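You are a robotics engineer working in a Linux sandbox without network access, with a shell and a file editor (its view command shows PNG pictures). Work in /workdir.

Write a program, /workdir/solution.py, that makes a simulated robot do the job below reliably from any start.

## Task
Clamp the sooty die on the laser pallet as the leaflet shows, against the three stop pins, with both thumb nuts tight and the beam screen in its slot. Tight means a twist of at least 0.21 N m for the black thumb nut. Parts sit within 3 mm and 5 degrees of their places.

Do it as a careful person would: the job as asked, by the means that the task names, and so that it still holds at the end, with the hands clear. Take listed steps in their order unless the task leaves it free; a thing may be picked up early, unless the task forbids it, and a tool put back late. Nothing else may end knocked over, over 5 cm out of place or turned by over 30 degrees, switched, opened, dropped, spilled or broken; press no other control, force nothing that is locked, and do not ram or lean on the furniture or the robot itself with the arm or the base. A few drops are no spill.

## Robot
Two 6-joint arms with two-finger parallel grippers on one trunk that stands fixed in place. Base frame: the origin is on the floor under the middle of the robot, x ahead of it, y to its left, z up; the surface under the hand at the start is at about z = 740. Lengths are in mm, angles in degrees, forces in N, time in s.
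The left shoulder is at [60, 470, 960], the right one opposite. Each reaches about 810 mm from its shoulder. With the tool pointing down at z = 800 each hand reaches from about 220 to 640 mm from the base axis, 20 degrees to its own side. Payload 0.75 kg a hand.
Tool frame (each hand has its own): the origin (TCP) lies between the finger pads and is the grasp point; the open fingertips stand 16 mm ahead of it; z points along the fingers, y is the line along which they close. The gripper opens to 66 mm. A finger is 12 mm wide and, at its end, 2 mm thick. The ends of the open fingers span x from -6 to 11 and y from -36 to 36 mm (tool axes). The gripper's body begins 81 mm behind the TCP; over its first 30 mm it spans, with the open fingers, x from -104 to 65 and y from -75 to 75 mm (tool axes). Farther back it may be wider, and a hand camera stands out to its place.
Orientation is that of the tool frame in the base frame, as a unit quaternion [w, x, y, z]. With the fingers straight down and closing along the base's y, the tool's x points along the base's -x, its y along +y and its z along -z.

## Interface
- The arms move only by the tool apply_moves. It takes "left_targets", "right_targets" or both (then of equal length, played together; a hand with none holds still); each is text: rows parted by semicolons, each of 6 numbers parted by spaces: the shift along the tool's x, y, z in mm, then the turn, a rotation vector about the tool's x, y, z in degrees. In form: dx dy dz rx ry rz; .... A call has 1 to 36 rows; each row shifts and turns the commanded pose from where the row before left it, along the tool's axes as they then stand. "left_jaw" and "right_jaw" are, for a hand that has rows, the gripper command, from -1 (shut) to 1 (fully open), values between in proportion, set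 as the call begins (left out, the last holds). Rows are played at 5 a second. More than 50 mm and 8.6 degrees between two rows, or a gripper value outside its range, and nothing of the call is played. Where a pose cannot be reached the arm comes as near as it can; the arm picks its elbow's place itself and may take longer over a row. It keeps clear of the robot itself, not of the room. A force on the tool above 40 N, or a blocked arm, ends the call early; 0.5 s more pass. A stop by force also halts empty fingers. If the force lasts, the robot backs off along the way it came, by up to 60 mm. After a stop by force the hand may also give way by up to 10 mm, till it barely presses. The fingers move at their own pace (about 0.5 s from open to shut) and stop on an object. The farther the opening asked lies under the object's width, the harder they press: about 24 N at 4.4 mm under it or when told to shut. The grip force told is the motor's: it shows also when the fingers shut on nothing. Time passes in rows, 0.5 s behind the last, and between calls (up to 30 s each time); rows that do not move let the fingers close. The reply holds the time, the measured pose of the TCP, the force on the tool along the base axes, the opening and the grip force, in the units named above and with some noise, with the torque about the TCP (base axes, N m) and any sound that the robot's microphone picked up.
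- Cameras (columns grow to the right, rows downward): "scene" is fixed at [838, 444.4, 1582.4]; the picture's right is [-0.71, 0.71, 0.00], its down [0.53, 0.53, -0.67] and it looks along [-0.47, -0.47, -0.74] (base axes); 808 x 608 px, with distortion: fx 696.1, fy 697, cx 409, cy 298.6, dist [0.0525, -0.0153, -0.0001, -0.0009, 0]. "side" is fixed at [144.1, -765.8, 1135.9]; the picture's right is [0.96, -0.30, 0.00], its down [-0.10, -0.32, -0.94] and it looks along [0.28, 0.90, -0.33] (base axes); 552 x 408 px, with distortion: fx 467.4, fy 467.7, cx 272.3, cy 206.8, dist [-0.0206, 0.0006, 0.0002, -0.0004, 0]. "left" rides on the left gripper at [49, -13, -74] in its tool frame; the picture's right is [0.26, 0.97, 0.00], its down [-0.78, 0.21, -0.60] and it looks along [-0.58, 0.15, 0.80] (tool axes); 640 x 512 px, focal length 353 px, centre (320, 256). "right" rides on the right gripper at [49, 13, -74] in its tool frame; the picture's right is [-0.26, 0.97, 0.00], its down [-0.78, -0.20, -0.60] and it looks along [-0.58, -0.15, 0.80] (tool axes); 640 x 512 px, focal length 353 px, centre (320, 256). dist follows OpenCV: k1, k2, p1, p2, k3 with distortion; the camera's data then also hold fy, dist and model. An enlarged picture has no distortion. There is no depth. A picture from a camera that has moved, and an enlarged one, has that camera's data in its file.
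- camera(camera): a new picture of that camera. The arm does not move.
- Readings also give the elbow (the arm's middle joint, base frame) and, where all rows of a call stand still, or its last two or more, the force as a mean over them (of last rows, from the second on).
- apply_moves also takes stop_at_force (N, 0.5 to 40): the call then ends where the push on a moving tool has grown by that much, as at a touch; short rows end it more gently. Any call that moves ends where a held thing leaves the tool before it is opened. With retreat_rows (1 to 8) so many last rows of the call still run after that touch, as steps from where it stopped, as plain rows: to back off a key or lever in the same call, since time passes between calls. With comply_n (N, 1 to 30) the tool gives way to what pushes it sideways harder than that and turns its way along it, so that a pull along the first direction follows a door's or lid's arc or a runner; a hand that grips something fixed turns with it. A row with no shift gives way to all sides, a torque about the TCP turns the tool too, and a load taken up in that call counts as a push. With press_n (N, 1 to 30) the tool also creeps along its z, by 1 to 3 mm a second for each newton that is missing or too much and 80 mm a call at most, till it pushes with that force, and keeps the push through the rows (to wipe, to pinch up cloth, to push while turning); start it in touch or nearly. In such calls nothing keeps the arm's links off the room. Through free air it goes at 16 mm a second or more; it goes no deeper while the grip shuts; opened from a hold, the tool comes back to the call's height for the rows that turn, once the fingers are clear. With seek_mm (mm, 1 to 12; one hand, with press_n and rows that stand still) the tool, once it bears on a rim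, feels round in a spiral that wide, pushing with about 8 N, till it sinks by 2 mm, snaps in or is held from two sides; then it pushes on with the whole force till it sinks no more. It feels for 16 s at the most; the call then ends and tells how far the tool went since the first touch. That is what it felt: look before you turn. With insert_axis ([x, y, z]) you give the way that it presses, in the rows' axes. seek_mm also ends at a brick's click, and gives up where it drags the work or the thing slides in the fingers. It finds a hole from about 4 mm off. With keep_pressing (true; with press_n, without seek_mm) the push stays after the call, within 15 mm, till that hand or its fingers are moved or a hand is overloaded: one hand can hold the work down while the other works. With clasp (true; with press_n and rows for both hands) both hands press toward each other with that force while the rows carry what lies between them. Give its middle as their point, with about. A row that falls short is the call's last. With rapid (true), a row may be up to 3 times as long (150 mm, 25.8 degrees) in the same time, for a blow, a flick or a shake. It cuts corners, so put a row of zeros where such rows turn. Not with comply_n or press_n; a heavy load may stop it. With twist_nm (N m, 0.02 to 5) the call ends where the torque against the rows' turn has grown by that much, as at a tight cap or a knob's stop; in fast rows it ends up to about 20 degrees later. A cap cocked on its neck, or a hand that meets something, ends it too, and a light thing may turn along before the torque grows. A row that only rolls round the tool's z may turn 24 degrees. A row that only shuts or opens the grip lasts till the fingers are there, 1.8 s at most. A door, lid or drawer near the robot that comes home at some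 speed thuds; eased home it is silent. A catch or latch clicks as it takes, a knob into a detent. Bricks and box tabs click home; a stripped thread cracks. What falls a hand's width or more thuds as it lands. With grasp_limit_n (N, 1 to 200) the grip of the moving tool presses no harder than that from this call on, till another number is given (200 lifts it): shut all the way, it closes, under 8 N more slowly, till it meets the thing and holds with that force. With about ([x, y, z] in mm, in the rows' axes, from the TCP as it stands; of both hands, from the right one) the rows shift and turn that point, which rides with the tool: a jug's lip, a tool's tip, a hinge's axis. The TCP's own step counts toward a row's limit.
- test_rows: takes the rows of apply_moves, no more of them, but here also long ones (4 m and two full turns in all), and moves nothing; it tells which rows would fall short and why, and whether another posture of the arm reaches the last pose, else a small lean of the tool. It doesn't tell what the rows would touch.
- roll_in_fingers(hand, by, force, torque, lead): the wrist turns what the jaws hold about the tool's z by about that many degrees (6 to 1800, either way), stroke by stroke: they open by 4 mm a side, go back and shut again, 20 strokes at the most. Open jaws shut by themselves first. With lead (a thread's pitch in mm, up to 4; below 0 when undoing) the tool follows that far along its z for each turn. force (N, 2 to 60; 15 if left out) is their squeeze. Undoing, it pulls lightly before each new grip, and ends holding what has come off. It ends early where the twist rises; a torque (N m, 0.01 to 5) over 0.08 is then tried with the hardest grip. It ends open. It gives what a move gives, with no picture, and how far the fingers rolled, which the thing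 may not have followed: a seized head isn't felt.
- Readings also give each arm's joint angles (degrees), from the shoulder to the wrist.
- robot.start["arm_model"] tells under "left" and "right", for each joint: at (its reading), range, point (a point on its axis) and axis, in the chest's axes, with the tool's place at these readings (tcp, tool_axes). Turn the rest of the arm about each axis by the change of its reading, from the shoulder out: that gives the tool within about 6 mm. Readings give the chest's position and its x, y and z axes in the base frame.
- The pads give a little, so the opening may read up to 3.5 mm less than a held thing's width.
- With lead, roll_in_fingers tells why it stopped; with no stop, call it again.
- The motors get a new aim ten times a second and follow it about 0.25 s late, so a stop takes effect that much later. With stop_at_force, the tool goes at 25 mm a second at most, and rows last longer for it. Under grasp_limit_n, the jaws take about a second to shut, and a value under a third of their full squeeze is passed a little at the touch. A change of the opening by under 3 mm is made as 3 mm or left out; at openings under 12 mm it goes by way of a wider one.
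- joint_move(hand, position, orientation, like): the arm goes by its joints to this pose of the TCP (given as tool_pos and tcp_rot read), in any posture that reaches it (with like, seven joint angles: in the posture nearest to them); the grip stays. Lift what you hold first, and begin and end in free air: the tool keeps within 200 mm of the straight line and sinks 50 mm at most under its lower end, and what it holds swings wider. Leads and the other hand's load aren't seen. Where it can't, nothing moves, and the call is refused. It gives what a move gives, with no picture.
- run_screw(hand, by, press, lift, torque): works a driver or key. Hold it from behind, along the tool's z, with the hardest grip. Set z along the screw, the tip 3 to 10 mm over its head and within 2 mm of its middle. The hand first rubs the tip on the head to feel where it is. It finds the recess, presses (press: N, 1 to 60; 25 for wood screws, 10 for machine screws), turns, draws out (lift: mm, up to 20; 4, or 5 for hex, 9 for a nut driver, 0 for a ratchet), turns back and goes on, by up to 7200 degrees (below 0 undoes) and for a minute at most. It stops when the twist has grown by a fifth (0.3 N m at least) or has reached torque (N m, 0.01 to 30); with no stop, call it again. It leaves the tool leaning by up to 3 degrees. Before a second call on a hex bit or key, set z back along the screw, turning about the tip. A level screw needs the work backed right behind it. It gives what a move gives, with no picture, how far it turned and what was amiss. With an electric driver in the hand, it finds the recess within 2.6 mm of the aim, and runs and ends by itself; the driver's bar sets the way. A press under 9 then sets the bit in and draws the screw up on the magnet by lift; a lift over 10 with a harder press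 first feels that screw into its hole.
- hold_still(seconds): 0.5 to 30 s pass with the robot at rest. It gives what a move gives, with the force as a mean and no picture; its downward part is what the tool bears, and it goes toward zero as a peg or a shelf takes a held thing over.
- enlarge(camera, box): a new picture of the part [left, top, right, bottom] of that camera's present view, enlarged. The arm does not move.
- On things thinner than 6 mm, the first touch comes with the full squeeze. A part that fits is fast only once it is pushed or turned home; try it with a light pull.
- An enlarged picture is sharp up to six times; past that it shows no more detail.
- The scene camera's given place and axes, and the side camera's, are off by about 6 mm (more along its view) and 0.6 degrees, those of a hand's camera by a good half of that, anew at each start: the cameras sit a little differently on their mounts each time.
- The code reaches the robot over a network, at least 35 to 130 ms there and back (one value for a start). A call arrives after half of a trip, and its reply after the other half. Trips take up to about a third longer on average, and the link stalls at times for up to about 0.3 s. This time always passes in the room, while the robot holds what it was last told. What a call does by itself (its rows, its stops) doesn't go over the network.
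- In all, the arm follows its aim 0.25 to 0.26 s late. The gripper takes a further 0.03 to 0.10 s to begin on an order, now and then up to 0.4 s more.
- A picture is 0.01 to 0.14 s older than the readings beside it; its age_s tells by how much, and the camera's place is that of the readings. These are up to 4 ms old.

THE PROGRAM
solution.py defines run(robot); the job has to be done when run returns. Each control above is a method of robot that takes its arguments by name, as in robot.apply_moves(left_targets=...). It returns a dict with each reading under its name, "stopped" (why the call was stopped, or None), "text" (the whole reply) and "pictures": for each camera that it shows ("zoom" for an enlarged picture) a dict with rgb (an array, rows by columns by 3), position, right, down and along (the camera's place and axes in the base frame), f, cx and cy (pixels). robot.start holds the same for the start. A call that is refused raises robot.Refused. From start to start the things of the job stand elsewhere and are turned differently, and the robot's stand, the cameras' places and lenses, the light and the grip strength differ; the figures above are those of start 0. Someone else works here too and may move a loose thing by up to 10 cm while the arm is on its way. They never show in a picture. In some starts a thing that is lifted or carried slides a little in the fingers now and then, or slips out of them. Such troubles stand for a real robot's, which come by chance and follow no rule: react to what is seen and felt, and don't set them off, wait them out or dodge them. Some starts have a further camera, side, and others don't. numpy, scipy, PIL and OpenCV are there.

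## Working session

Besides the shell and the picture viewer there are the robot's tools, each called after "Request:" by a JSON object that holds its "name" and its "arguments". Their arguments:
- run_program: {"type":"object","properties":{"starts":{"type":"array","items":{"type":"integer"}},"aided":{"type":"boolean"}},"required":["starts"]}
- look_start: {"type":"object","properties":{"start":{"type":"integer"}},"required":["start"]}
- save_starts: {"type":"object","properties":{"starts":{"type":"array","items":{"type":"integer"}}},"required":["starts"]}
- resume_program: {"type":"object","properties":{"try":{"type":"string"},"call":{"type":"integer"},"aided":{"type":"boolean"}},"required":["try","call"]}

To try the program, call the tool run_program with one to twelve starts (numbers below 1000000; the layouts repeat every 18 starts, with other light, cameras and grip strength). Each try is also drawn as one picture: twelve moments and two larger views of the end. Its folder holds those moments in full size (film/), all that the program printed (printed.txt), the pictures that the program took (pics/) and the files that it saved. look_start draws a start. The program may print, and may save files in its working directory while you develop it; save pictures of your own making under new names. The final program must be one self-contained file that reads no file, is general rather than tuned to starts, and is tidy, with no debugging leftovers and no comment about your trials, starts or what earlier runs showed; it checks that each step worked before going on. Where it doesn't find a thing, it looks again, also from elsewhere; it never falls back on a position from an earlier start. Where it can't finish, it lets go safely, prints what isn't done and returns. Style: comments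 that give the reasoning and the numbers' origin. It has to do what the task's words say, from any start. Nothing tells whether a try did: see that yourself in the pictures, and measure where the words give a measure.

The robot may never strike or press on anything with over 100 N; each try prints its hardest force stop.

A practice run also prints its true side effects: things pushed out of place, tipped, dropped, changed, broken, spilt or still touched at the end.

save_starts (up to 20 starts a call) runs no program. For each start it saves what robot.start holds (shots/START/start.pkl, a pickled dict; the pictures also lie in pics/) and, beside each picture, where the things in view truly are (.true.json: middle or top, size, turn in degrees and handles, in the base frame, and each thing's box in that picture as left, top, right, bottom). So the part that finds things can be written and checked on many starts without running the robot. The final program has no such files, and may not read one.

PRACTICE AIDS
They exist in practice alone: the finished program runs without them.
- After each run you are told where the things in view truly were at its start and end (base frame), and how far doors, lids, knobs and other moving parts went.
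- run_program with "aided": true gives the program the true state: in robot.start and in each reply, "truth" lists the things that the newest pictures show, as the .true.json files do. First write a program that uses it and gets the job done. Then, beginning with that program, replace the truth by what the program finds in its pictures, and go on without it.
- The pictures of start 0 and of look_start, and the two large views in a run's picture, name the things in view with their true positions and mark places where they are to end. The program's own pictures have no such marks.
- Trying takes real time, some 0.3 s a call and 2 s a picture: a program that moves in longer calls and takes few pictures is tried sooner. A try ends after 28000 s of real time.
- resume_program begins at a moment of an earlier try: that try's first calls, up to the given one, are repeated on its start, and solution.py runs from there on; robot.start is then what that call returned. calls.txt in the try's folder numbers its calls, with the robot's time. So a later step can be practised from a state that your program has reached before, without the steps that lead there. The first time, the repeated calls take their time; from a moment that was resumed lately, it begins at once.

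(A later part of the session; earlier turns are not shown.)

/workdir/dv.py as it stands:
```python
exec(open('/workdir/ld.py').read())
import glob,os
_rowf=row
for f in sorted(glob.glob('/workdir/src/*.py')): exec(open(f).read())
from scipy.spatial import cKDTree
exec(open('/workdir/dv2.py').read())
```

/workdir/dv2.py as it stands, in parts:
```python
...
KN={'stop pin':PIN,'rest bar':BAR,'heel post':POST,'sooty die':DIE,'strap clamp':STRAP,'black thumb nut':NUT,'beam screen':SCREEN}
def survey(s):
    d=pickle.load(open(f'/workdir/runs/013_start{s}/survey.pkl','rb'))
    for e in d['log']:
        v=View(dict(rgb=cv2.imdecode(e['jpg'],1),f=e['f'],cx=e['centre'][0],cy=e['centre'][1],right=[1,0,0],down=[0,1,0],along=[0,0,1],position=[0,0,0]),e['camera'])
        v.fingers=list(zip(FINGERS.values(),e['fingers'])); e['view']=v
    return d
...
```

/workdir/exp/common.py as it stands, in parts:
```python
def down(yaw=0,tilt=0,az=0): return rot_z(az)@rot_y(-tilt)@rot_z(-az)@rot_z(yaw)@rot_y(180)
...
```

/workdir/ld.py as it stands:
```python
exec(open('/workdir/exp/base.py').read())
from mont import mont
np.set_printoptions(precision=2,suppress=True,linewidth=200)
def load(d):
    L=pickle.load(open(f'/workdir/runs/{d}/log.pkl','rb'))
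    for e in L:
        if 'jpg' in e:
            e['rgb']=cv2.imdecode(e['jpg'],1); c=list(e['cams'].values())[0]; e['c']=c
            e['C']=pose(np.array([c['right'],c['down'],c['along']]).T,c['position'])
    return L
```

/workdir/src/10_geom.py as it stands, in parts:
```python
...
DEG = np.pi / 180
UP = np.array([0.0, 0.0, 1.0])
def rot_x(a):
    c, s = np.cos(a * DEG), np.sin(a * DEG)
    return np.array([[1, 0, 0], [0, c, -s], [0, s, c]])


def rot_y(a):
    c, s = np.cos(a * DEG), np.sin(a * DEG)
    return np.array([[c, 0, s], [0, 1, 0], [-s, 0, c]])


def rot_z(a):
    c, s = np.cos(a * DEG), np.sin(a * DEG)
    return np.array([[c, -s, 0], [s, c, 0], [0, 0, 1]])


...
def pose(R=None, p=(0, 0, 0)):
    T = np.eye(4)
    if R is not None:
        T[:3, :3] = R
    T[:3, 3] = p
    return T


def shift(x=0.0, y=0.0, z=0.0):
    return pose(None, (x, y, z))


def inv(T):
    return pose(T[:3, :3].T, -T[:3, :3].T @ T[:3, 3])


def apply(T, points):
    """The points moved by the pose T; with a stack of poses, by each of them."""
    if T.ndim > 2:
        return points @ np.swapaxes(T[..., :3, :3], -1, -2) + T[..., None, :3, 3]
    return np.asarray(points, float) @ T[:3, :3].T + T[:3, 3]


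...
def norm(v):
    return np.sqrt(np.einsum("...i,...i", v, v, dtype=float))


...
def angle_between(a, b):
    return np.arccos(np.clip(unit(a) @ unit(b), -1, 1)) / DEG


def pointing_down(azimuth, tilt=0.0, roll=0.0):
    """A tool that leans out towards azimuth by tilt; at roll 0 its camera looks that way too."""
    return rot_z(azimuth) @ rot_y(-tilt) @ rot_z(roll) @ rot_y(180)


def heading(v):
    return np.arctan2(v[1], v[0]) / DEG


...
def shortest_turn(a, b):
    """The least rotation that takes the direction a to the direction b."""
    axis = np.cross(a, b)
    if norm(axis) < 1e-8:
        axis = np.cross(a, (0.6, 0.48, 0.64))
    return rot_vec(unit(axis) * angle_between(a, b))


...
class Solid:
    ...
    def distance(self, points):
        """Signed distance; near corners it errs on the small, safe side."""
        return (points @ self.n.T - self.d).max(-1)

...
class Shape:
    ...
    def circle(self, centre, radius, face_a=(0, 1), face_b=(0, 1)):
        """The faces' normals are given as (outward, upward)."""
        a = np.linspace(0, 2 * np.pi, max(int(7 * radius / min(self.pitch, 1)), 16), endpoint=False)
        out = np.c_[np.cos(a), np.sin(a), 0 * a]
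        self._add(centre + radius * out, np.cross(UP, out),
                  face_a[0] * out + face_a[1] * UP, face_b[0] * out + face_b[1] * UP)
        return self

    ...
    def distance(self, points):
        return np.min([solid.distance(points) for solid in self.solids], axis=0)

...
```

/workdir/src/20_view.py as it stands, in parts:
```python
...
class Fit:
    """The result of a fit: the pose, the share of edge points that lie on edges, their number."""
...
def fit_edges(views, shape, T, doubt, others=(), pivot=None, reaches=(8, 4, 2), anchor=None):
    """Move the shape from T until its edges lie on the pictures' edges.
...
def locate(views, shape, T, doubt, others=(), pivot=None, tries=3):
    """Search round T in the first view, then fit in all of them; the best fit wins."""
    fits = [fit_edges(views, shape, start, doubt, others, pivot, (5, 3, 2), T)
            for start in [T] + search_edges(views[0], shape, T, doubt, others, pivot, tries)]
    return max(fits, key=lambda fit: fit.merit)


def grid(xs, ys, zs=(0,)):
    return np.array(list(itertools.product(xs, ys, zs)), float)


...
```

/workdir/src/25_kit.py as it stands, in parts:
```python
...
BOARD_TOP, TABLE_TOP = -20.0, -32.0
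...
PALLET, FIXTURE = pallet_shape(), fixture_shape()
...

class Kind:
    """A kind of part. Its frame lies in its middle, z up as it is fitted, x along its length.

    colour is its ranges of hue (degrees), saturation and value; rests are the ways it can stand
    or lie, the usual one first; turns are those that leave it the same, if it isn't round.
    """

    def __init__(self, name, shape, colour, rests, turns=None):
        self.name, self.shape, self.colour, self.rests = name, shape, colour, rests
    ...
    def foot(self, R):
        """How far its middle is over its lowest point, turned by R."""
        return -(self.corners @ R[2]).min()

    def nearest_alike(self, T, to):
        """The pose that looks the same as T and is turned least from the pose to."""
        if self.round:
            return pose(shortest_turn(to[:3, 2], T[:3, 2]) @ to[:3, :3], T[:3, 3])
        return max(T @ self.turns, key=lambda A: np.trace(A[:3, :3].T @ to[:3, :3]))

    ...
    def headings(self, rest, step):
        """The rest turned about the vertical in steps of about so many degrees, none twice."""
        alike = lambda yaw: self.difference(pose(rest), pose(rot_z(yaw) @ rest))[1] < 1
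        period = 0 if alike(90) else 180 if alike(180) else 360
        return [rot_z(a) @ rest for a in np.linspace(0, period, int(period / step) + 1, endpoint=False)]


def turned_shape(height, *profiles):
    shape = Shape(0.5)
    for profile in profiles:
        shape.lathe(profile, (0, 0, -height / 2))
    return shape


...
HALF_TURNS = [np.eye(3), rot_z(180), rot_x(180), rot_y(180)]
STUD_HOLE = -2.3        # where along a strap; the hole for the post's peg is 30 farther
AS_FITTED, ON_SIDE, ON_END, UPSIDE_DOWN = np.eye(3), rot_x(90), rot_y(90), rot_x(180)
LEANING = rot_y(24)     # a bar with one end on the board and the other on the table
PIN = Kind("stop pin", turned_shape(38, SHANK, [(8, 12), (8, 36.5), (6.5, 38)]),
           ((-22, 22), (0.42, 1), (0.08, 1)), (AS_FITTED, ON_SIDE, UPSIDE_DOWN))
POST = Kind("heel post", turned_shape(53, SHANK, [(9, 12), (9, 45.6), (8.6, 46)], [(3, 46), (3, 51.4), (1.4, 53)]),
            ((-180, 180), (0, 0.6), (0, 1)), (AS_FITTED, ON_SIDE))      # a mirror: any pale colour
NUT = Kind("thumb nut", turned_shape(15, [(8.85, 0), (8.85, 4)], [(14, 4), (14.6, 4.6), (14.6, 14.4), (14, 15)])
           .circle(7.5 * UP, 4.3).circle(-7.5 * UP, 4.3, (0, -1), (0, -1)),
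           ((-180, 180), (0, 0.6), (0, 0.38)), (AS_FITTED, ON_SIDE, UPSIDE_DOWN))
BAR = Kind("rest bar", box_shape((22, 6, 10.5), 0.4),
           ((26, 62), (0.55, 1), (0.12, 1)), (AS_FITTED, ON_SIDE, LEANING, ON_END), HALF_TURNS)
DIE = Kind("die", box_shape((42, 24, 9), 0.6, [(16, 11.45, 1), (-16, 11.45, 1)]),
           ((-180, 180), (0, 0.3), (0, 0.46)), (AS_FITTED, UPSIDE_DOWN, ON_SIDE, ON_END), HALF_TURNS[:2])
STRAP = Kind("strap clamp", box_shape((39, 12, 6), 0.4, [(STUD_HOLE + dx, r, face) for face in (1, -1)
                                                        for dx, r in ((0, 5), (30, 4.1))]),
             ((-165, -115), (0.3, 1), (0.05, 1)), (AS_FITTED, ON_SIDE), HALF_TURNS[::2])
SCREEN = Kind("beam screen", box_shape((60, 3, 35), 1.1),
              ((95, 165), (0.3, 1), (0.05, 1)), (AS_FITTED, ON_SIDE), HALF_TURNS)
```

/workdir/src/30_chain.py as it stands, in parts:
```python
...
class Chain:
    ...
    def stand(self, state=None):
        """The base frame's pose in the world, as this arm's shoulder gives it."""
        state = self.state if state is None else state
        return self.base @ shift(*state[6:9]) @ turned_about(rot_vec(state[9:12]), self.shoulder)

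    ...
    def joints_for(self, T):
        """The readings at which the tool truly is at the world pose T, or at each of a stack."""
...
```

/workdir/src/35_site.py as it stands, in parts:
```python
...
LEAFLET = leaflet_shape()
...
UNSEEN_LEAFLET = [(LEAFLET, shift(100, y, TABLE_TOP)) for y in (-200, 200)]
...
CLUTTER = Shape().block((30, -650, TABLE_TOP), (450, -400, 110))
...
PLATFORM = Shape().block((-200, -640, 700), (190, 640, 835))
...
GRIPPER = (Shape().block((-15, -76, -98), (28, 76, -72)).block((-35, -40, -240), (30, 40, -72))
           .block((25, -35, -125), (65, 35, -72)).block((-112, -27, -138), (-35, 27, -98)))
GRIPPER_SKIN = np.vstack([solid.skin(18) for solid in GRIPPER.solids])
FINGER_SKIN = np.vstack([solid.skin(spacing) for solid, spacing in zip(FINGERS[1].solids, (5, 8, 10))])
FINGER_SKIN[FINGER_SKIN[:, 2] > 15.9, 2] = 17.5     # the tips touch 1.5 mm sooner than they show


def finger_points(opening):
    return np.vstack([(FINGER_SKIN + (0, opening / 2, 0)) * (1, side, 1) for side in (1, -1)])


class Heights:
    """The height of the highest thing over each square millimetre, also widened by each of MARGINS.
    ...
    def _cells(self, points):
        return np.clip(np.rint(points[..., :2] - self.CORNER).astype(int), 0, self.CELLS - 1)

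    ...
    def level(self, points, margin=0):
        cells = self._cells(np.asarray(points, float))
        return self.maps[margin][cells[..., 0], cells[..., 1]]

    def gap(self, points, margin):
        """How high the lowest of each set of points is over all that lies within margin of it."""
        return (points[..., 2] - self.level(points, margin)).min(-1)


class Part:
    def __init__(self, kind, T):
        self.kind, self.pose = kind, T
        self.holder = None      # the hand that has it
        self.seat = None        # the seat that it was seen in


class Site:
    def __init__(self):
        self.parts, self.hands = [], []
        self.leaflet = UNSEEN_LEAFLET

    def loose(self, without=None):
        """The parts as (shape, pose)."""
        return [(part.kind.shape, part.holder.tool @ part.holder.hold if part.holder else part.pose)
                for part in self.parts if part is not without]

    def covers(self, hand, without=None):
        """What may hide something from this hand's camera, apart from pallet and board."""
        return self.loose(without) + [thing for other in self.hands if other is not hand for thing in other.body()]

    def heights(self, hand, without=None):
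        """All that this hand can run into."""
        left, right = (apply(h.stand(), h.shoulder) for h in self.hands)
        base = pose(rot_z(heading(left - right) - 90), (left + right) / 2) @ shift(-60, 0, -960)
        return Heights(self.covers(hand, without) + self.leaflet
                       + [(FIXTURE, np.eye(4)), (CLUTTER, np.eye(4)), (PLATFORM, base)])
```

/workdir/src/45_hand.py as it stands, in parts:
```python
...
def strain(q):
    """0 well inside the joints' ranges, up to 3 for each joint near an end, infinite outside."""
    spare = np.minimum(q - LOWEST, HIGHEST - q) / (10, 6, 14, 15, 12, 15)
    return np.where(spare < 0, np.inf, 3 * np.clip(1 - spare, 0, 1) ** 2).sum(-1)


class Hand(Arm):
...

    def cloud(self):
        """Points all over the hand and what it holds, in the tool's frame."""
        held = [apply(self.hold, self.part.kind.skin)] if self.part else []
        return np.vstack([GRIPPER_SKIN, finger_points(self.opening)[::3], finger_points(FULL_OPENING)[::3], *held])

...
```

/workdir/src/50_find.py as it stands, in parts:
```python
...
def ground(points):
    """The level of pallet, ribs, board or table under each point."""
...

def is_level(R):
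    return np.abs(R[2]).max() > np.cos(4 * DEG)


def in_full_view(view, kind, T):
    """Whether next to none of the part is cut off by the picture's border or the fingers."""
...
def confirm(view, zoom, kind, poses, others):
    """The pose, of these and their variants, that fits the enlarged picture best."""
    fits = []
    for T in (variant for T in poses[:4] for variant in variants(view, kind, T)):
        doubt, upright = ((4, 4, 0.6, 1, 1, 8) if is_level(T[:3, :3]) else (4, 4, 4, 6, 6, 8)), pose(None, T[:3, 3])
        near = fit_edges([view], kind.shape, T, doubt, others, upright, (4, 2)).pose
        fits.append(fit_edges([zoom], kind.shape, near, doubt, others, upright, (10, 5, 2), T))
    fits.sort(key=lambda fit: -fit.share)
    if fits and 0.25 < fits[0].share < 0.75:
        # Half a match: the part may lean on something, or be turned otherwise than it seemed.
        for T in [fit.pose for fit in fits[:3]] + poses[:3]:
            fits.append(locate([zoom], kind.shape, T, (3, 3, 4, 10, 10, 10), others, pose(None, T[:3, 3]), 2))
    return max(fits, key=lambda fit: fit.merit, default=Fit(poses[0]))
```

View /workdir/pics/m.png

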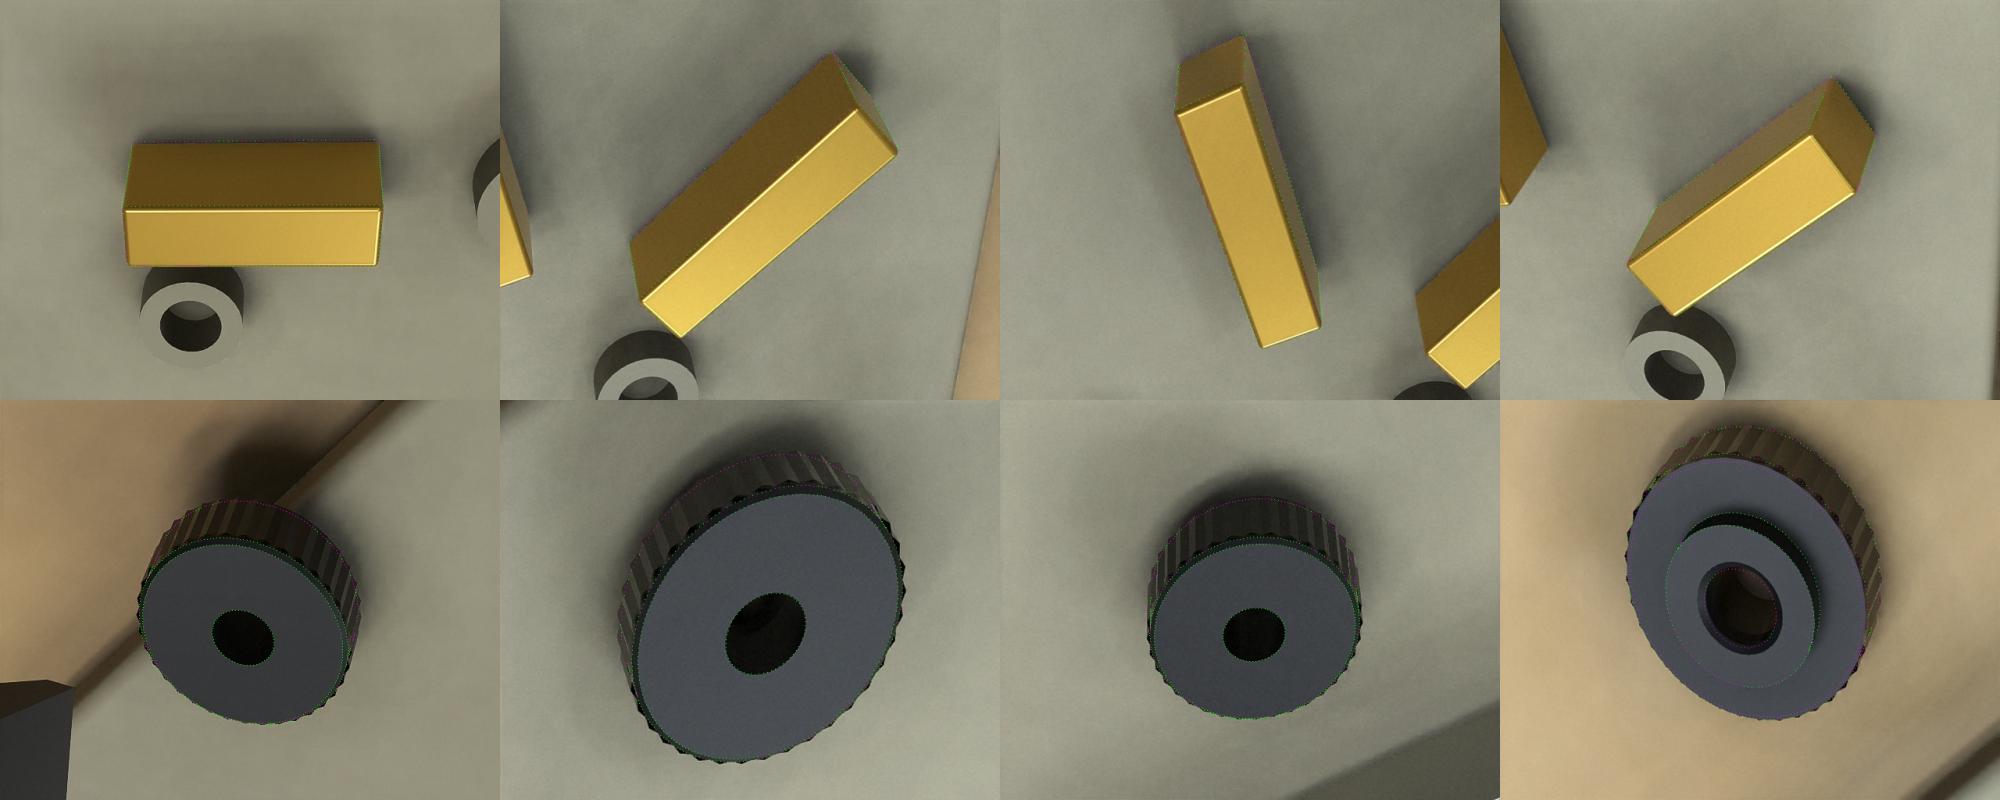

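```bash
cd /workdir; cat > t28.py <<'E'
exec(open('/workdir/dv.py').read())
d=survey(7); P=d['P']
e=[e for e in d['log'] if e['tag']=='zoom' and e['name']=='black thumb nut' and e['c'][0]<-180][0]; v=e['view']; print(e['c'])
for z in (-17,-21):
  for r in np.arange(3.5,15.5,.1):
    sh=Shape(.3).circle(np.zeros(3),r); f=max((fit_edges([v],sh,shift(e['c'][0]+dx,e['c'][1]+dy,z),(1,1,.01,.01,.01,.01),reaches=(4,2,1)) for dx in (-1,0,1) for dy in (-1,0,1)),key=lambda f:f.share)
    if f.share>.75: print(z,round(r,1),round(f.share,2),f.pose[:3,3])
E
python t28.py
```

```text
[-193.   50.  -25.]
-17 4.3 0.93 [-192.6    50.35  -17.  ]
-17 5.1 0.96 [-192.51   49.98  -17.  ]
-17 5.2 1.0 [-192.5    49.97  -17.  ]
-17 9.0 0.78 [-192.51   50.02  -17.  ]
-17 14.3 0.85 [-192.99   51.77  -17.  ]
-17 14.4 0.96 [-192.96   51.74  -17.  ]
-21 4.4 0.91 [-192.11   48.55  -21.  ]
-21 9.2 0.78 [-192.01   48.19  -21.  ]
-21 14.6 0.91 [-192.5    49.98  -21.  ]
```

```bash
cd /workdir; python - <<'E'
s=open('src/25_kit.py').read()
s=s.replace('''turned_shape(15, [(8.85, 0), (8.85, 4)], [(14, 4), (14.6, 4.6), (14.6, 14.4), (14, 15)])
           .circle(7.5 * UP, 4.3).circle(-7.5 * UP, 4.3, (0, -1), (0, -1)),''','''turned_shape(15, [(9, 0), (9, 4)], [(14.6, 4), (14.6, 14.4), (14, 15)])
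           .circle(7.5 * UP, 4.3).circle(-7.5 * UP, 5.2, (0, -1), (0, -1)),''')
s=s.replace('''    def nearest_alike(''','''    def levelled(self, T):
        """T made level where it is so within a fit's error; a lying round part gets its y level."""
        R = T[:3, :3]
        if self.round and abs(R[2, 2]) < np.cos(LEVEL * DEG):
            return T @ pose(rot_z(heading(R[2])))
        upmost = R[:, np.abs(R[2]).argmax()]
        return pose(shortest_turn(upmost * np.sign(upmost[2]), UP) @ R, T[:3, 3]) if is_level(R) else T

    def nearest_alike(''')
s=s.replace('''class Kind:''','''LEVEL = 3.0     # degrees; a fit gives a small part's tilt to about one


def is_level(R):
    return np.abs(R[2]).max() > np.cos(LEVEL * DEG)


class Kind:''')
s=s.replace("((-165, -115), (0.3, 1), (0.05, 1)), (AS_FITTED, ON_SIDE), HALF_TURNS[::2])","((-165, -115), (0.3, 1), (0.05, 1)), (AS_FITTED, ON_SIDE, ON_END), HALF_TURNS[::2])")
s+='''
# In N, as the arm bears them; the small parts' weight is lost in the joints' friction.
WEIGHTS = {DIE: 5.0, STRAP: 1.5}


class Seat:
    """Where a part belongs. On its way down it can first catch on something entry mm higher.

    lead is the point of the part that has to find its way in; aside is how far off it comes down.
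    """

    def __init__(self, kind, place, entry, yaw=0, lead=None, aside=(0, 0)):
        self.kind, self.pose, self.entry = kind, pose(rot_z(yaw), place), entry
        self.lead = np.array((0, 0, -kind.half[2]) if lead is None else lead)
        self.aside = np.array(aside, float)

    def __str__(self):
        return f"{self.kind.name} at ({self.pose[0, 3]:.0f}, {self.pose[1, 3]:.0f}) on the pallet"


THREAD_START, NUT_HOME, THREAD_PITCH = 61.5, 53.6, 1.25     # heights of a nut's middle; an M8 thread

# The leaflet's steps, in its order.
SEATS = [
    Seat(PIN, (32.3, 24, 7), 12), Seat(PIN, (32.3, -24, 7), 12), Seat(PIN, (0, 50.3, 7), 12),
    Seat(BAR, (0, 24, 5.5), 5), Seat(BAR, (0, -24, 5.5), 5),
    # The die comes down clear of the pins' heads and then goes over to them. It touches at 0.3.
    Seat(DIE, (0.4, 0.4, 25), 11, 90, aside=(-1.5, -1.5)),
    Seat(POST, (0, 100, 14.5), 12), Seat(POST, (0, -100, 14.5), 12),
    Seat(STRAP, (0, 70 - STUD_HOLE, 40), 29.5, 90, (STUD_HOLE, 0, -6)),
    Seat(STRAP, (0, STUD_HOLE - 70, 40), 29.5, -90, (STUD_HOLE, 0, -6)),
    Seat(NUT, (0, 70, THREAD_START), 9.5), Seat(NUT, (0, -70, THREAD_START), 9.5),
    Seat(SCREEN, (52, 0, 23), 12, 90),
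]
'''
open('src/25_kit.py','w').write(s)
s=open('src/50_find.py').read()
s=s.replace('''def is_level(R):
    return np.abs(R[2]).max() > np.cos(4 * DEG)


''','')
i=s.index("    fits.sort(key")
s=s[:i]+'''    best = max(fits, key=lambda fit: fit.merit, default=Fit(poses[0]))
    if 0.25 < best.share < 0.7:
        # Half a match: the part may lean on something, or be turned otherwise than it seemed.
        starts = [fit.pose for fit in sorted(fits, key=lambda fit: -fit.share)[:2]] + poses[:3]
        freer = max((locate([zoom], kind.shape, T, (3, 3, 4, 10, 10, 10), others, pose(None, T[:3, 3]), 2)
                     for T in starts), key=lambda fit: fit.merit)
        if freer.share > best.share + 0.2:
            return freer
    return best
'''
open('src/50_find.py','w').write(s)
E
cat > src/60_plan.py <<'E'
# ---------------------------------------------------------------------------
# Planning: which hand takes which part how, and whether it has to be set down
# on the way, to be turned over or to reach the other hand.
# ---------------------------------------------------------------------------

PAD = 4.0           # the pads' middle, along the tool's x
PLAY = 8.0          # the least that the fingers open beyond a part's width
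STEEPEST = 62       # degrees of lean; beyond that the gripper's body is lower than its fingertips
DETOUR = 6.0        # the cost of setting a part down and taking it again


class Grasp:
    """The tool's pose in a part's frame, the width between the pads, and what speaks against it."""

    def __init__(self, tool, width, cost=0.0):
        self.tool, self.width, self.cost = tool, width, cost


def grasps(kind, width, places, depths, tilts, across=AS_FITTED, cost=0.0):
    """Grasps that close along the y of across, with each place so deep along the tool's z."""
    found = []
    for place, depth, tilt in itertools.product(places, depths, tilts):
        tool = pose(across @ pointing_down(0, tilt), place) @ shift(-PAD, 0, -depth)
        if GRIPPER.distance(apply(inv(tool), kind.skin)).min() > 8:
            # A deep hold near the part's middle is the surest.
            found.append(Grasp(tool, width, cost + (depth - depths[0]) / 6 + abs(place[0]) / kind.half[0]))
    return found


SLIGHT, ALL_ROUND = (-10, 0, 10, 20, 30, 40), range(-140, 141, 10)
OVER_THE_EDGE = (-130, -90, -50, -45, -40, 40, 45, 50, 90, 130)
GRASPS = {
    PIN: grasps(PIN, 16, [(0, 0, 8)], (10, 15), ALL_ROUND),
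    POST: grasps(POST, 18, [(0, 0, 6)], (10, 14), ALL_ROUND),
    NUT: grasps(NUT, 29.5, [(0, 0, 2)], (12, 15), ALL_ROUND),
    BAR: (grasps(BAR, 12, grid((-16, -8, 0, 8, 16), [0], [5]), (11, 14), SLIGHT)
          + grasps(BAR, 12, [(0, 0, 0)], [14], OVER_THE_EDGE, cost=1)
          + grasps(BAR, 44, [(0, 0, 0)], [18], OVER_THE_EDGE + (0,), rot_z(90), 1)
          + grasps(BAR, 21, [(0, 0, 0)], [14], SLIGHT, ON_SIDE, 1)),
    DIE: (grasps(DIE, 48, [(0, 0, 0)], (11, 13), SLIGHT)
          + grasps(DIE, 48, [(0, 0, 0)], [12], OVER_THE_EDGE, cost=2)
          + grasps(DIE, 18, [(0, 0, 0)], [12], OVER_THE_EDGE + (0,), ON_SIDE, 2)),
    STRAP: [grasp for way in (AS_FITTED, rot_z(180)) for grasp in
            grasps(STRAP, 24, grid((-10, 0, 10, 20), [0]), (12, 15), SLIGHT, way)
            + grasps(STRAP, 24, [(0, 0, 0)], [15], OVER_THE_EDGE, way, 2)
            + grasps(STRAP, 12, [(0, 0, 0)], [12], OVER_THE_EDGE + (0,), way @ ON_SIDE, 2)],
    SCREEN: grasps(SCREEN, 6, grid(range(-45, 46, 15), [0], [22]), [8], range(-10, 61, 10)),
}


def room_costs(heights, tools, width):
    """What it costs that fingers and gripper come close to something at each of these tool poses."""
    fingers = np.vstack([finger_points(width + PLAY), finger_points(width)[FINGER_TIPS]])
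    gaps = heights.gaps(apply(tools.astype(np.float32), fingers.astype(np.float32)), (0, 1, 3, 5))
    body = heights.gaps(apply(tools.astype(np.float32), GRIPPER_SKIN.astype(np.float32)), (5, 9, 20))
    # A settled tool is within a millimetre or so of its place, a moving one within three.
    costs = np.clip(3 - gaps[0], 0, 3) / 2 + (gaps[1:] < 0.5).T @ (8, 2, 0.5) + (body[1:] < 8).T @ (4, 1)
    return np.where((gaps[0] < 0.5) | (body[0] < 4), np.inf, costs)


def reach_costs(hand, heights, kind, T, choices):
    """For each grasp: its least cost on a part at T, and which of the poses alike to T gives that."""
    alike = T @ kind.turns
    tools = alike[None] @ np.array([grasp.tool for grasp in choices])[:, None]
    lean = np.arccos(np.clip(-tools[..., 2, 2], -1, 1)) / DEG
    # Fingers that close along a slope would push the part into the ground.
    sloping = np.abs(tools[..., 2, 1]) > np.abs(tools[..., 2, 1]).min(1, keepdims=True) + 0.1
    costs = np.where((lean > STEEPEST) | sloping, np.inf, (lean / 30) ** 2)
    for rise, weight in ((0, 1.0), (60, 0.5)):
        open_ = np.isfinite(costs)
        if open_.any():
            costs[open_] += weight * strain(hand.joints_for(shift(z=rise) @ tools[open_]))
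    widths = np.array([grasp.width for grasp in choices])[:, None]
    for width in np.unique(widths):
        open_ = np.isfinite(costs) & (widths == width)
        if open_.any():
            costs[open_] += room_costs(heights, tools[open_], width)
    return costs.min(1), alike[costs.argmin(1)]


def blindness(hand, choices):
    """A camera that looks along a part's axis sees neither how it leans nor its foot."""
    eyes = np.array([apply(grasp.tool, hand.mount[:3, 3]) for grasp in choices])
    return 6.0 * (norm(eyes[:, :2]) < np.tan(18 * DEG) * np.abs(eyes[:, 2]))


def resting_places(heights, kind):
    """Ways to set such a part down on free spots of the board."""
    places = np.vstack([grid([-112], range(-180, 301, 40)), grid([-20], (-280, -220, -170, 160, 220, 280))])
    found = []
    for rest in (rest for rest in kind.rests if rest is not LEANING):
        spots = []
        for place in places + (0, 0, BOARD_TOP + kind.foot(rest)):
            poses = [kind.levelled(pose(R, place)) for R in kind.headings(rest, 30)]
            poses = [T for T in poses if heights.level(apply(T, kind.skin), 9).max() < BOARD_TOP + 1
                     and heights.level(apply(T, kind.skin)).min() > BOARD_TOP - 1]
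            if poses and all(norm(place - other) > 70 for other in spots):
                spots.append(place)
                found += poses
    return found


def meeting_place(site):
    """Where one hand passes the screen to the other: upright between the shoulders, over all else."""
    return site.base() @ pose(rot_z(90), (390, 0, 900))


class Move:
    """A hand takes a part at start (a pose alike to the part's own) and brings it to end."""

    def __init__(self, cost, hand, part, grasp, start, end, seat):
        self.cost, self.hand, self.part, self.grasp = cost, hand, part, grasp
        self.start, self.end, self.seat = start, end, seat


def plan(site, part, seat, detours, whim=0.0):
    """The first move on the cheapest way of the part to its seat, or None.

    whim shakes the costs, so that a try that went wrong is not simply repeated.
    """
    kind, choices = part.kind, GRASPS[part.kind]
    if part.holder:
        choices = choices + [part.holder.grasp]
    maps = [site.heights(hand, part, alone=part.holder in (None, hand)) for hand in site.hands]
    stops = [seat.pose]
    if detours:
        # The screen is too thin to stand by itself, so it changes hands in the air.
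        stops += [meeting_place(site)] if kind is SCREEN else resting_places(maps[0], kind)
    own = np.array([grasp.cost for grasp in choices])
    takes, leaves = [], []
    for hand, heights in zip(site.hands, maps):
        cost, poses = reach_costs(hand, heights, kind, kind.levelled(part.place), choices)
        if part.holder:
            held = np.arange(len(choices)) == len(choices) - 1
            passable = kind is SCREEN and norm(part.place[:3, 3] - meeting_place(site)[:3, 3]) < 30
            cost = np.where(held, 0, np.inf) if hand is part.holder else np.where(~held & passable, cost, np.inf)
        takes.append((cost + own + whim * site.chance.random(len(own)), poses))
        at = [reach_costs(hand, heights, kind, T, choices) for T in stops]
        at[0][0][:] += blindness(hand, choices)
        if detours and kind is SCREEN:
            # There each hand keeps to its own side of the screen's middle.
            points = apply(at[1][1] @ np.array([grasp.tool for grasp in choices]), hand.cloud(False))
            at[1][0][(hand.sign * apply(inv(stops[1]), points)[..., 0]).max(1) > -20] = np.inf
        leaves.append(at)

    # Indexed by hand, stop and grasp. Two rounds allow three stops on the way.
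    costs = np.array([[cost for cost, _ in at] for at in leaves])
    onward = np.where(np.arange(len(stops)) == 0, 0, np.inf)
    for _ in range(3):
        finish = (costs + onward[:, None]).min(1, keepdims=True)
        onward[1:] = (costs + own + finish).min((0, 2))[1:] + DETOUR
    total = np.array([cost for cost, _ in takes])[:, None] + costs + onward[:, None]
    h, s, g = np.unravel_index(total.argmin(), total.shape)
    if np.isinf(total[h, s, g]):
        return None
    return Move(total[h, s, g], site.hands[h], part, choices[g], takes[h][1][g], leaves[h][s][1][g], None if s else seat)


def best_move(site, seat, whim):
    """The next move towards filling this seat, with whichever part comes cheapest."""
    parts = [part for part in site.parts if part.kind is seat.kind and not part.seat]
    parts = [part for part in parts if part.holder] or parts
    for detours in (False, True):
        moves = [plan(site, part, seat, detours, whim) for part in parts]
        best = min(filter(None, moves), key=lambda move: move.cost, default=None)
        if best and (detours or best.cost < 2 * DETOUR):
            return best
    return None
E
python - <<'E'
s=open('/workdir/src/35_site.py').read()
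s=s.replace('''they show

''','''they show
FINGER_TIPS = np.tile(FINGER_SKIN[:, 2] > -15, 2)

''')
s=s.replace('''    def gap(self, points, margin):
        """How high the lowest of each set of points is over all that lies within margin of it."""
        return (points[..., 2] - self.level(points, margin)).min(-1)
''','''    def gaps(self, points, margins):
        """For each margin, how high the lowest of each set of points is over all that lies that near it."""
        cells = self._cells(points)
        index = cells[..., 0] * self.CELLS[1] + cells[..., 1]
        return np.array([(points[..., 2] - self.maps[margin].take(index)).min(-1) for margin in margins])

    def gap(self, points, margin):
        return self.gaps(points, [margin])[0]
''')
i=s.index('class Part:')
s=s[:i]+'''class Part:
    def __init__(self, kind, T):
        self.kind, self.pose = kind, T
        self.holder = None      # the hand that has it
        self.seat = None        # the seat that it was seen in

    @property
    def place(self):
        """Its pose now, in a hand or not."""
        return self.holder.tool @ self.holder.hold if self.holder else self.pose


class Site:
    def __init__(self):
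        self.parts, self.hands = [], []
        self.leaflet = UNSEEN_LEAFLET
        self.chance = np.random.default_rng(0)

    def base(self):
        """The robot's base frame in the world."""
        left, right = (apply(hand.stand(), hand.shoulder) for hand in self.hands)
        return pose(rot_z(heading(left - right) - 90), (left + right) / 2) @ shift(-60, 0, -960)

    def other(self, hand):
        return self.hands[hand is self.hands[0]]

    def loose(self, without=None):
        """The parts as (shape, pose)."""
        return [(part.kind.shape, part.place) for part in self.parts if part is not without]

    def covers(self, hand, without=None):
        """What may hide something from this hand's camera, apart from pallet and board."""
        return self.loose(without) + self.other(hand).body()

    def heights(self, hand, without=None, alone=False):
        """All that this hand can run into; alone, once the other hand is out of the way."""
        return Heights((self.loose(without) if alone else self.covers(hand, without)) + self.leaflet
                       + [(FIXTURE, np.eye(4)), (CLUTTER, np.eye(4)), (PLATFORM, self.base())])
'''
open('/workdir/src/35_site.py','w').write(s)
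s=open('/workdir/src/45_hand.py').read()
s=s.replace('''    def cloud(self):
        """Points all over the hand and what it holds, in the tool's frame."""
        held = [apply(self.hold, self.part.kind.skin)] if self.part else []''','''    def cloud(self, laden=True):
        """Points all over the hand and what it holds, in the tool's frame."""
        held = [apply(self.hold, self.part.kind.skin)] if self.part and laden else []''')
open('/workdir/src/45_hand.py','w').write(s)
E
cat > t30.py <<'E'
exec(open('/workdir/dv.py').read())
import re,time,sys
lay={}
for l in open('all_truth.txt'):
    if l.startswith('START'): s=int(l.split()[1]); lay[s]=[]
    else:
        m=re.match(r'\s+(.*?) \[(.*?)\] (\S+) (\S+)',l)
        if m: lay[s].append((m[1],np.array(eval(m[2]),float),float(m[3]),float(m[4])))
class Rb: pass
def mksite(s):
    rb=Rb(); rb.start={}
    for h,y in (('left',430),('right',-430)): rb.start.update({h+'_tcp_rot':[0,0,1,0],h+'_tool_pos':[290,y,1010],h+'_gripper_width':66,h+'_wrist_force':[0,0,0]})
    site=Site(); site.hands=[Hand(rb,h,site) for h in('left','right')]
    P=[c for n,c,y,t in lay[s] if n=='laser pallet'][0].copy(); P[2]=772
    for h in site.hands: h.base=shift(*-P)
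    site.leaflet=[(LEAFLET,shift(130,0,TABLE_TOP))]
    for n,c,y,t in lay[s]:
        if n in KN:
            k=KN[n]
            R=rot_z(y+90)@(rot_y(t) if 0<t<60 else rot_x(t)) if k is BAR else rot_z(y)@rot_x(t)
            if k is DIE or k is STRAP or k is SCREEN: R=rot_z(y)
            c=c-P
            if t in(0,90,180): c[2]=round((c[2]-k.foot(R)+32)/4)*4-32+k.foot(R)
            site.parts.append(Part(k,pose(R,c)))
        if 'leaflet' in n: site.leaflet=[(LEAFLET,pose(rot_z(y+90),np.r_[(c-P)[:2],TABLE_TOP])@shift(-96.5))]
    return site,P
def lean(T): return angle_between(T[:3,2],-UP)
if __name__=='__main__':
  for s in map(int,sys.argv[1:]):
    site,P=mksite(s); t0=time.time(); out=[]
    for seat in SEATS:
        for n in range(5):
            m=best_move(site,seat,0)
            if m is None: out.append('!!NONE '+str(seat)); break
            out.append('%s%s %.0f(%.0f>%.0f)%s'%(m.hand.side[0].upper(),seat.kind.name[-4:].strip(),m.cost,lean(m.start@m.grasp.tool),lean(m.end@m.grasp.tool),'' if m.seat else '@%d,%d'%tuple(m.end[:2,3])))
            p=m.part; p.holder=None
            for h in site.hands: h.part=None
            if m.seat: p.pose=m.end@shift(z=-8*(seat.kind is NUT)); p.seat=seat; break
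            p.pose=m.end
            if seat.kind is SCREEN: h=m.hand; p.holder=h; h.part=p; h.hold=inv(m.grasp.tool); h.grasp=m.grasp; h.q=h.joints_for(m.end@m.grasp.tool); h.opening=6
    print(s,P[:2],'%.0fs'%(time.time()-t0),'; '.join(out),flush=True)
E
python t30.py 0 1 2 3 4 5 6 7 8 > /tmp/a.txt & python t30.py 9 10 11 12 13 14 15 16 17 > /tmp/b.txt; wait; cat /tmp/a.txt /tmp/b.txt
```

```text
0 [424.  30.] 9s Lpin 0(0>0); Lpin 0(10>10); Lpin 0(0>0); Lbar 2(10>10); Lbar 1(10>10); Rdie 1(20>20); Lpost 0(0>0); Lpost 2(30>30); Llamp 1(0>0); Rlamp 0(0>0); Lnut 0(0>0); Lnut 1(20>20); Rreen 2(20>20)
1 [474.  80.] 8s Lpin 0(0>0); Lpin 0(10>10); Lpin 0(0>0); Lbar 2(10>10); Lbar 1(10>10); Ldie 6(40>40); Lpost 0(0>0); Lpost 2(30>30); Llamp 0(0>0); Rlamp 2(20>20); Lnut 0(0>0); Lnut 1(20>20); !!NONE beam screen at (52, 0) on the pallet
2 [474. -20.] 23s Lpin 1(20>20); Lpin 4(30>30); Lpin 0(10>10); Lbar 2(20>20); Lbar 20(0>0)@-112,60; Rbar 12(45>45)@-20,-170; Rbar 1(10>10); Rdie 2(10>10); Lpost 0(0>0); Lpost 6(10>10)@-112,-20; Rpost 0(0>0); Rlamp 4(30>30); Rlamp 0(0>0); Lnut 0(10>10); Rnut 0(0>0); Rreen 2(20>20)
3 [424.  80.] 10s Lpin 0(0>0); Lpin 0(0>0); Lpin 0(0>0); Lbar 2(10>10); Lbar 0(0>0); Rdie 11(40>40); Lpost 0(0>0); Lpost 0(10>10); Llamp 0(0>0); Rlamp 1(10>10); Lnut 0(0>0); Lnut 0(10>10); Rreen 4(40>40)
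4 [474.  80.] 10s Lpin 0(0>0); Lpin 0(10>10); Lpin 9(30>60); Lbar 2(10>10); Lbar 1(10>10); Rdie 14(40>40); Lpost 0(0>0); Lpost 2(30>30); Llamp 0(0>0); Rlamp 2(20>20); Lnut 0(0>0); Lnut 1(20>20); !!NONE beam screen at (52, 0) on the pallet
5 [424.  80.] 10s Lpin 0(0>0); Lpin 0(0>0); Lpin 0(0>0); Lbar 2(10>10); Lbar 0(0>0); Rdie 11(40>40); Lpost 0(0>0); Lpost 0(10>10); Llamp 0(0>0); Rlamp 1(10>10); Lnut 0(0>0); Lnut 0(10>10); Rreen 4(40>40)
6 [474.  80.] 11s Lpin 0(0>0); Lpin 0(10>10); Lpin 0(0>0); Lbar 2(10>10); Lbar 1(10>10); Rdie 22(20>20)@-20,-280; Rdie 9(40>40); Lpost 0(0>0); Lpost 2(30>30); Llamp 0(0>0); Rlamp 2(20>20); Lnut 0(0>0); Lnut 1(20>20); !!NONE beam screen at (52, 0) on the pallet
7 [474.  30.] 15s Lpin 0(10>10); Lpin 1(20>20); Lpin 0(0>0); Lbar 2(10>10); Lbar 1(20>20); Rdie 11(40>40); Lpost 0(0>0); Lpost 4(40>40); Llamp 3(10>10); Rlamp 1(10>10); Lnut 0(0>0); !!NONE thumb nut at (0, -70) on the pallet; Rreen 5(40>40)
8 [424. 130.] 8s Lpin 0(0>0); Lpin 0(0>0); Lpin 0(0>0); Lbar 2(7>20); Lbar 0(0>0); Ldie 11(40>40); Lpost 0(0>0); Lpost 0(0>0); Llamp 0(0>0); Llamp 1(20>20); Lnut 0(0>0); Lnut 0(0>0); Lreen 5(40>40)
9 [424.  30.] 10s Lpin 0(0>0); Lpin 0(10>10); Lpin 0(0>0); Lbar 2(10>10); Lbar 1(10>10); Rdie 1(20>20); Lpost 0(0>0); Lpost 2(30>30); Llamp 1(0>0); Rlamp 0(0>0); Lnut 0(0>0); Lnut 1(20>20); Rreen 2(20>20)
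10 [474.  80.] 8s Lpin 0(0>0); Lpin 0(10>10); Lpin 6(30>60); Lbar 2(10>10); Lbar 1(10>10); Ldie 7(40>40); Lpost 0(0>0); Lpost 2(30>30); Llamp 0(0>0); Rlamp 2(20>20); Lnut 0(0>0); Lnut 1(20>20); !!NONE beam screen at (52, 0) on the pallet
11 [474.  30.] 20s Lpin 0(10>10); Lpin 1(20>20); Lpin 6(30>60); Lbar 3(10>10); Lbar 9(10>10); Rdie 3(30>30); Lpost 0(0>0); Lpost 4(40>40); Llamp 3(10>10); Rlamp 1(10>10); Lnut 11(0>0)@-112,-20; Rnut 5(40>50); Lnut 11(0>0)@-112,-20; Rnut 5(40>50); Rreen 5(40>40)
12 [524.  30.] 28s Lpin 1(20>20); Lpin 3(30>30); Lpin 13(20>20)@-112,140; Lpin 5(40>50); Lbar 2(2>20); Lbar 4(30>30); Rdie 16(40>50)@-112,-20; Ldie 5(60>30); Lpost 0(0>0); Lpost 7(10>10)@-112,-20; Rpost 1(10>10); Rlamp 8(10>10)@-112,-20; Llamp 1(10>10); Rlamp 2(20>20); Lnut 0(10>10); Rnut 3(30>30); !!NONE beam screen at (52, 0) on the pallet
13 [424.  80.] 12s Lpin 0(0>0); Lpin 0(0>0); Lpin 0(0>0); Lbar 2(10>10); Lbar 1(10>10); Rdie 11(40>40); Lpost 0(0>0); Lpost 12(0>0)@-112,180; Lpost 5(40>50); Llamp 0(0>0); Rlamp 1(10>10); Lnut 0(0>0); Lnut 0(10>10); Rreen 4(40>40)
14 [424. 130.] 8s Lpin 0(0>0); Lpin 0(0>0); Lpin 0(0>0); Lbar 2(10>10); Lbar 0(0>0); Ldie 11(40>40); Lpost 0(0>0); Lpost 0(0>0); Llamp 0(0>0); Llamp 1(20>20); Lnut 0(0>0); Lnut 0(0>0); Lreen 5(40>40)
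15 [524.  80.] 10s Lpin 1(20>20); Lpin 1(20>20); Lpin 0(0>0); Lbar 2(10>10); Lbar 2(20>20); Rdie 21(30>60)@-112,60; Ldie 5(60>30); Lpost 0(0>0); Lpost 6(40>40); Llamp 2(10>10); Rlamp 4(40>40); Lnut 0(0>0); Lnut 2(30>30); !!NONE beam screen at (52, 0) on the pallet
16 [474.  80.] 12s Lpin 0(0>0); Lpin 0(10>10); Lpin 0(0>0); Lbar 2(10>10); Lbar 1(10>10); Rdie 14(40>40); Lpost 0(0>0); Lpost 2(30>30); Llamp 0(0>0); Rlamp 2(20>20); Lnut 0(0>0); Lnut 1(20>20); !!NONE beam screen at (52, 0) on the pallet
17 [424. -70.] 15s Lpin 2(20>20); Lpin 7(50>50); Lpin 11(30>60); Lbar 3(30>30); Lbar 6(0>0)@-112,60; Rbar 0(0>0); Rdie 1(20>20); Lpost 0(0>0); Lpost 6(0>0)@-112,60; Rpost 0(0>0); Rlamp 1(10>10); Rlamp 0(0>0); Lnut 0(10>10); Rnut 0(10>10); Rreen 0(10>10)
```

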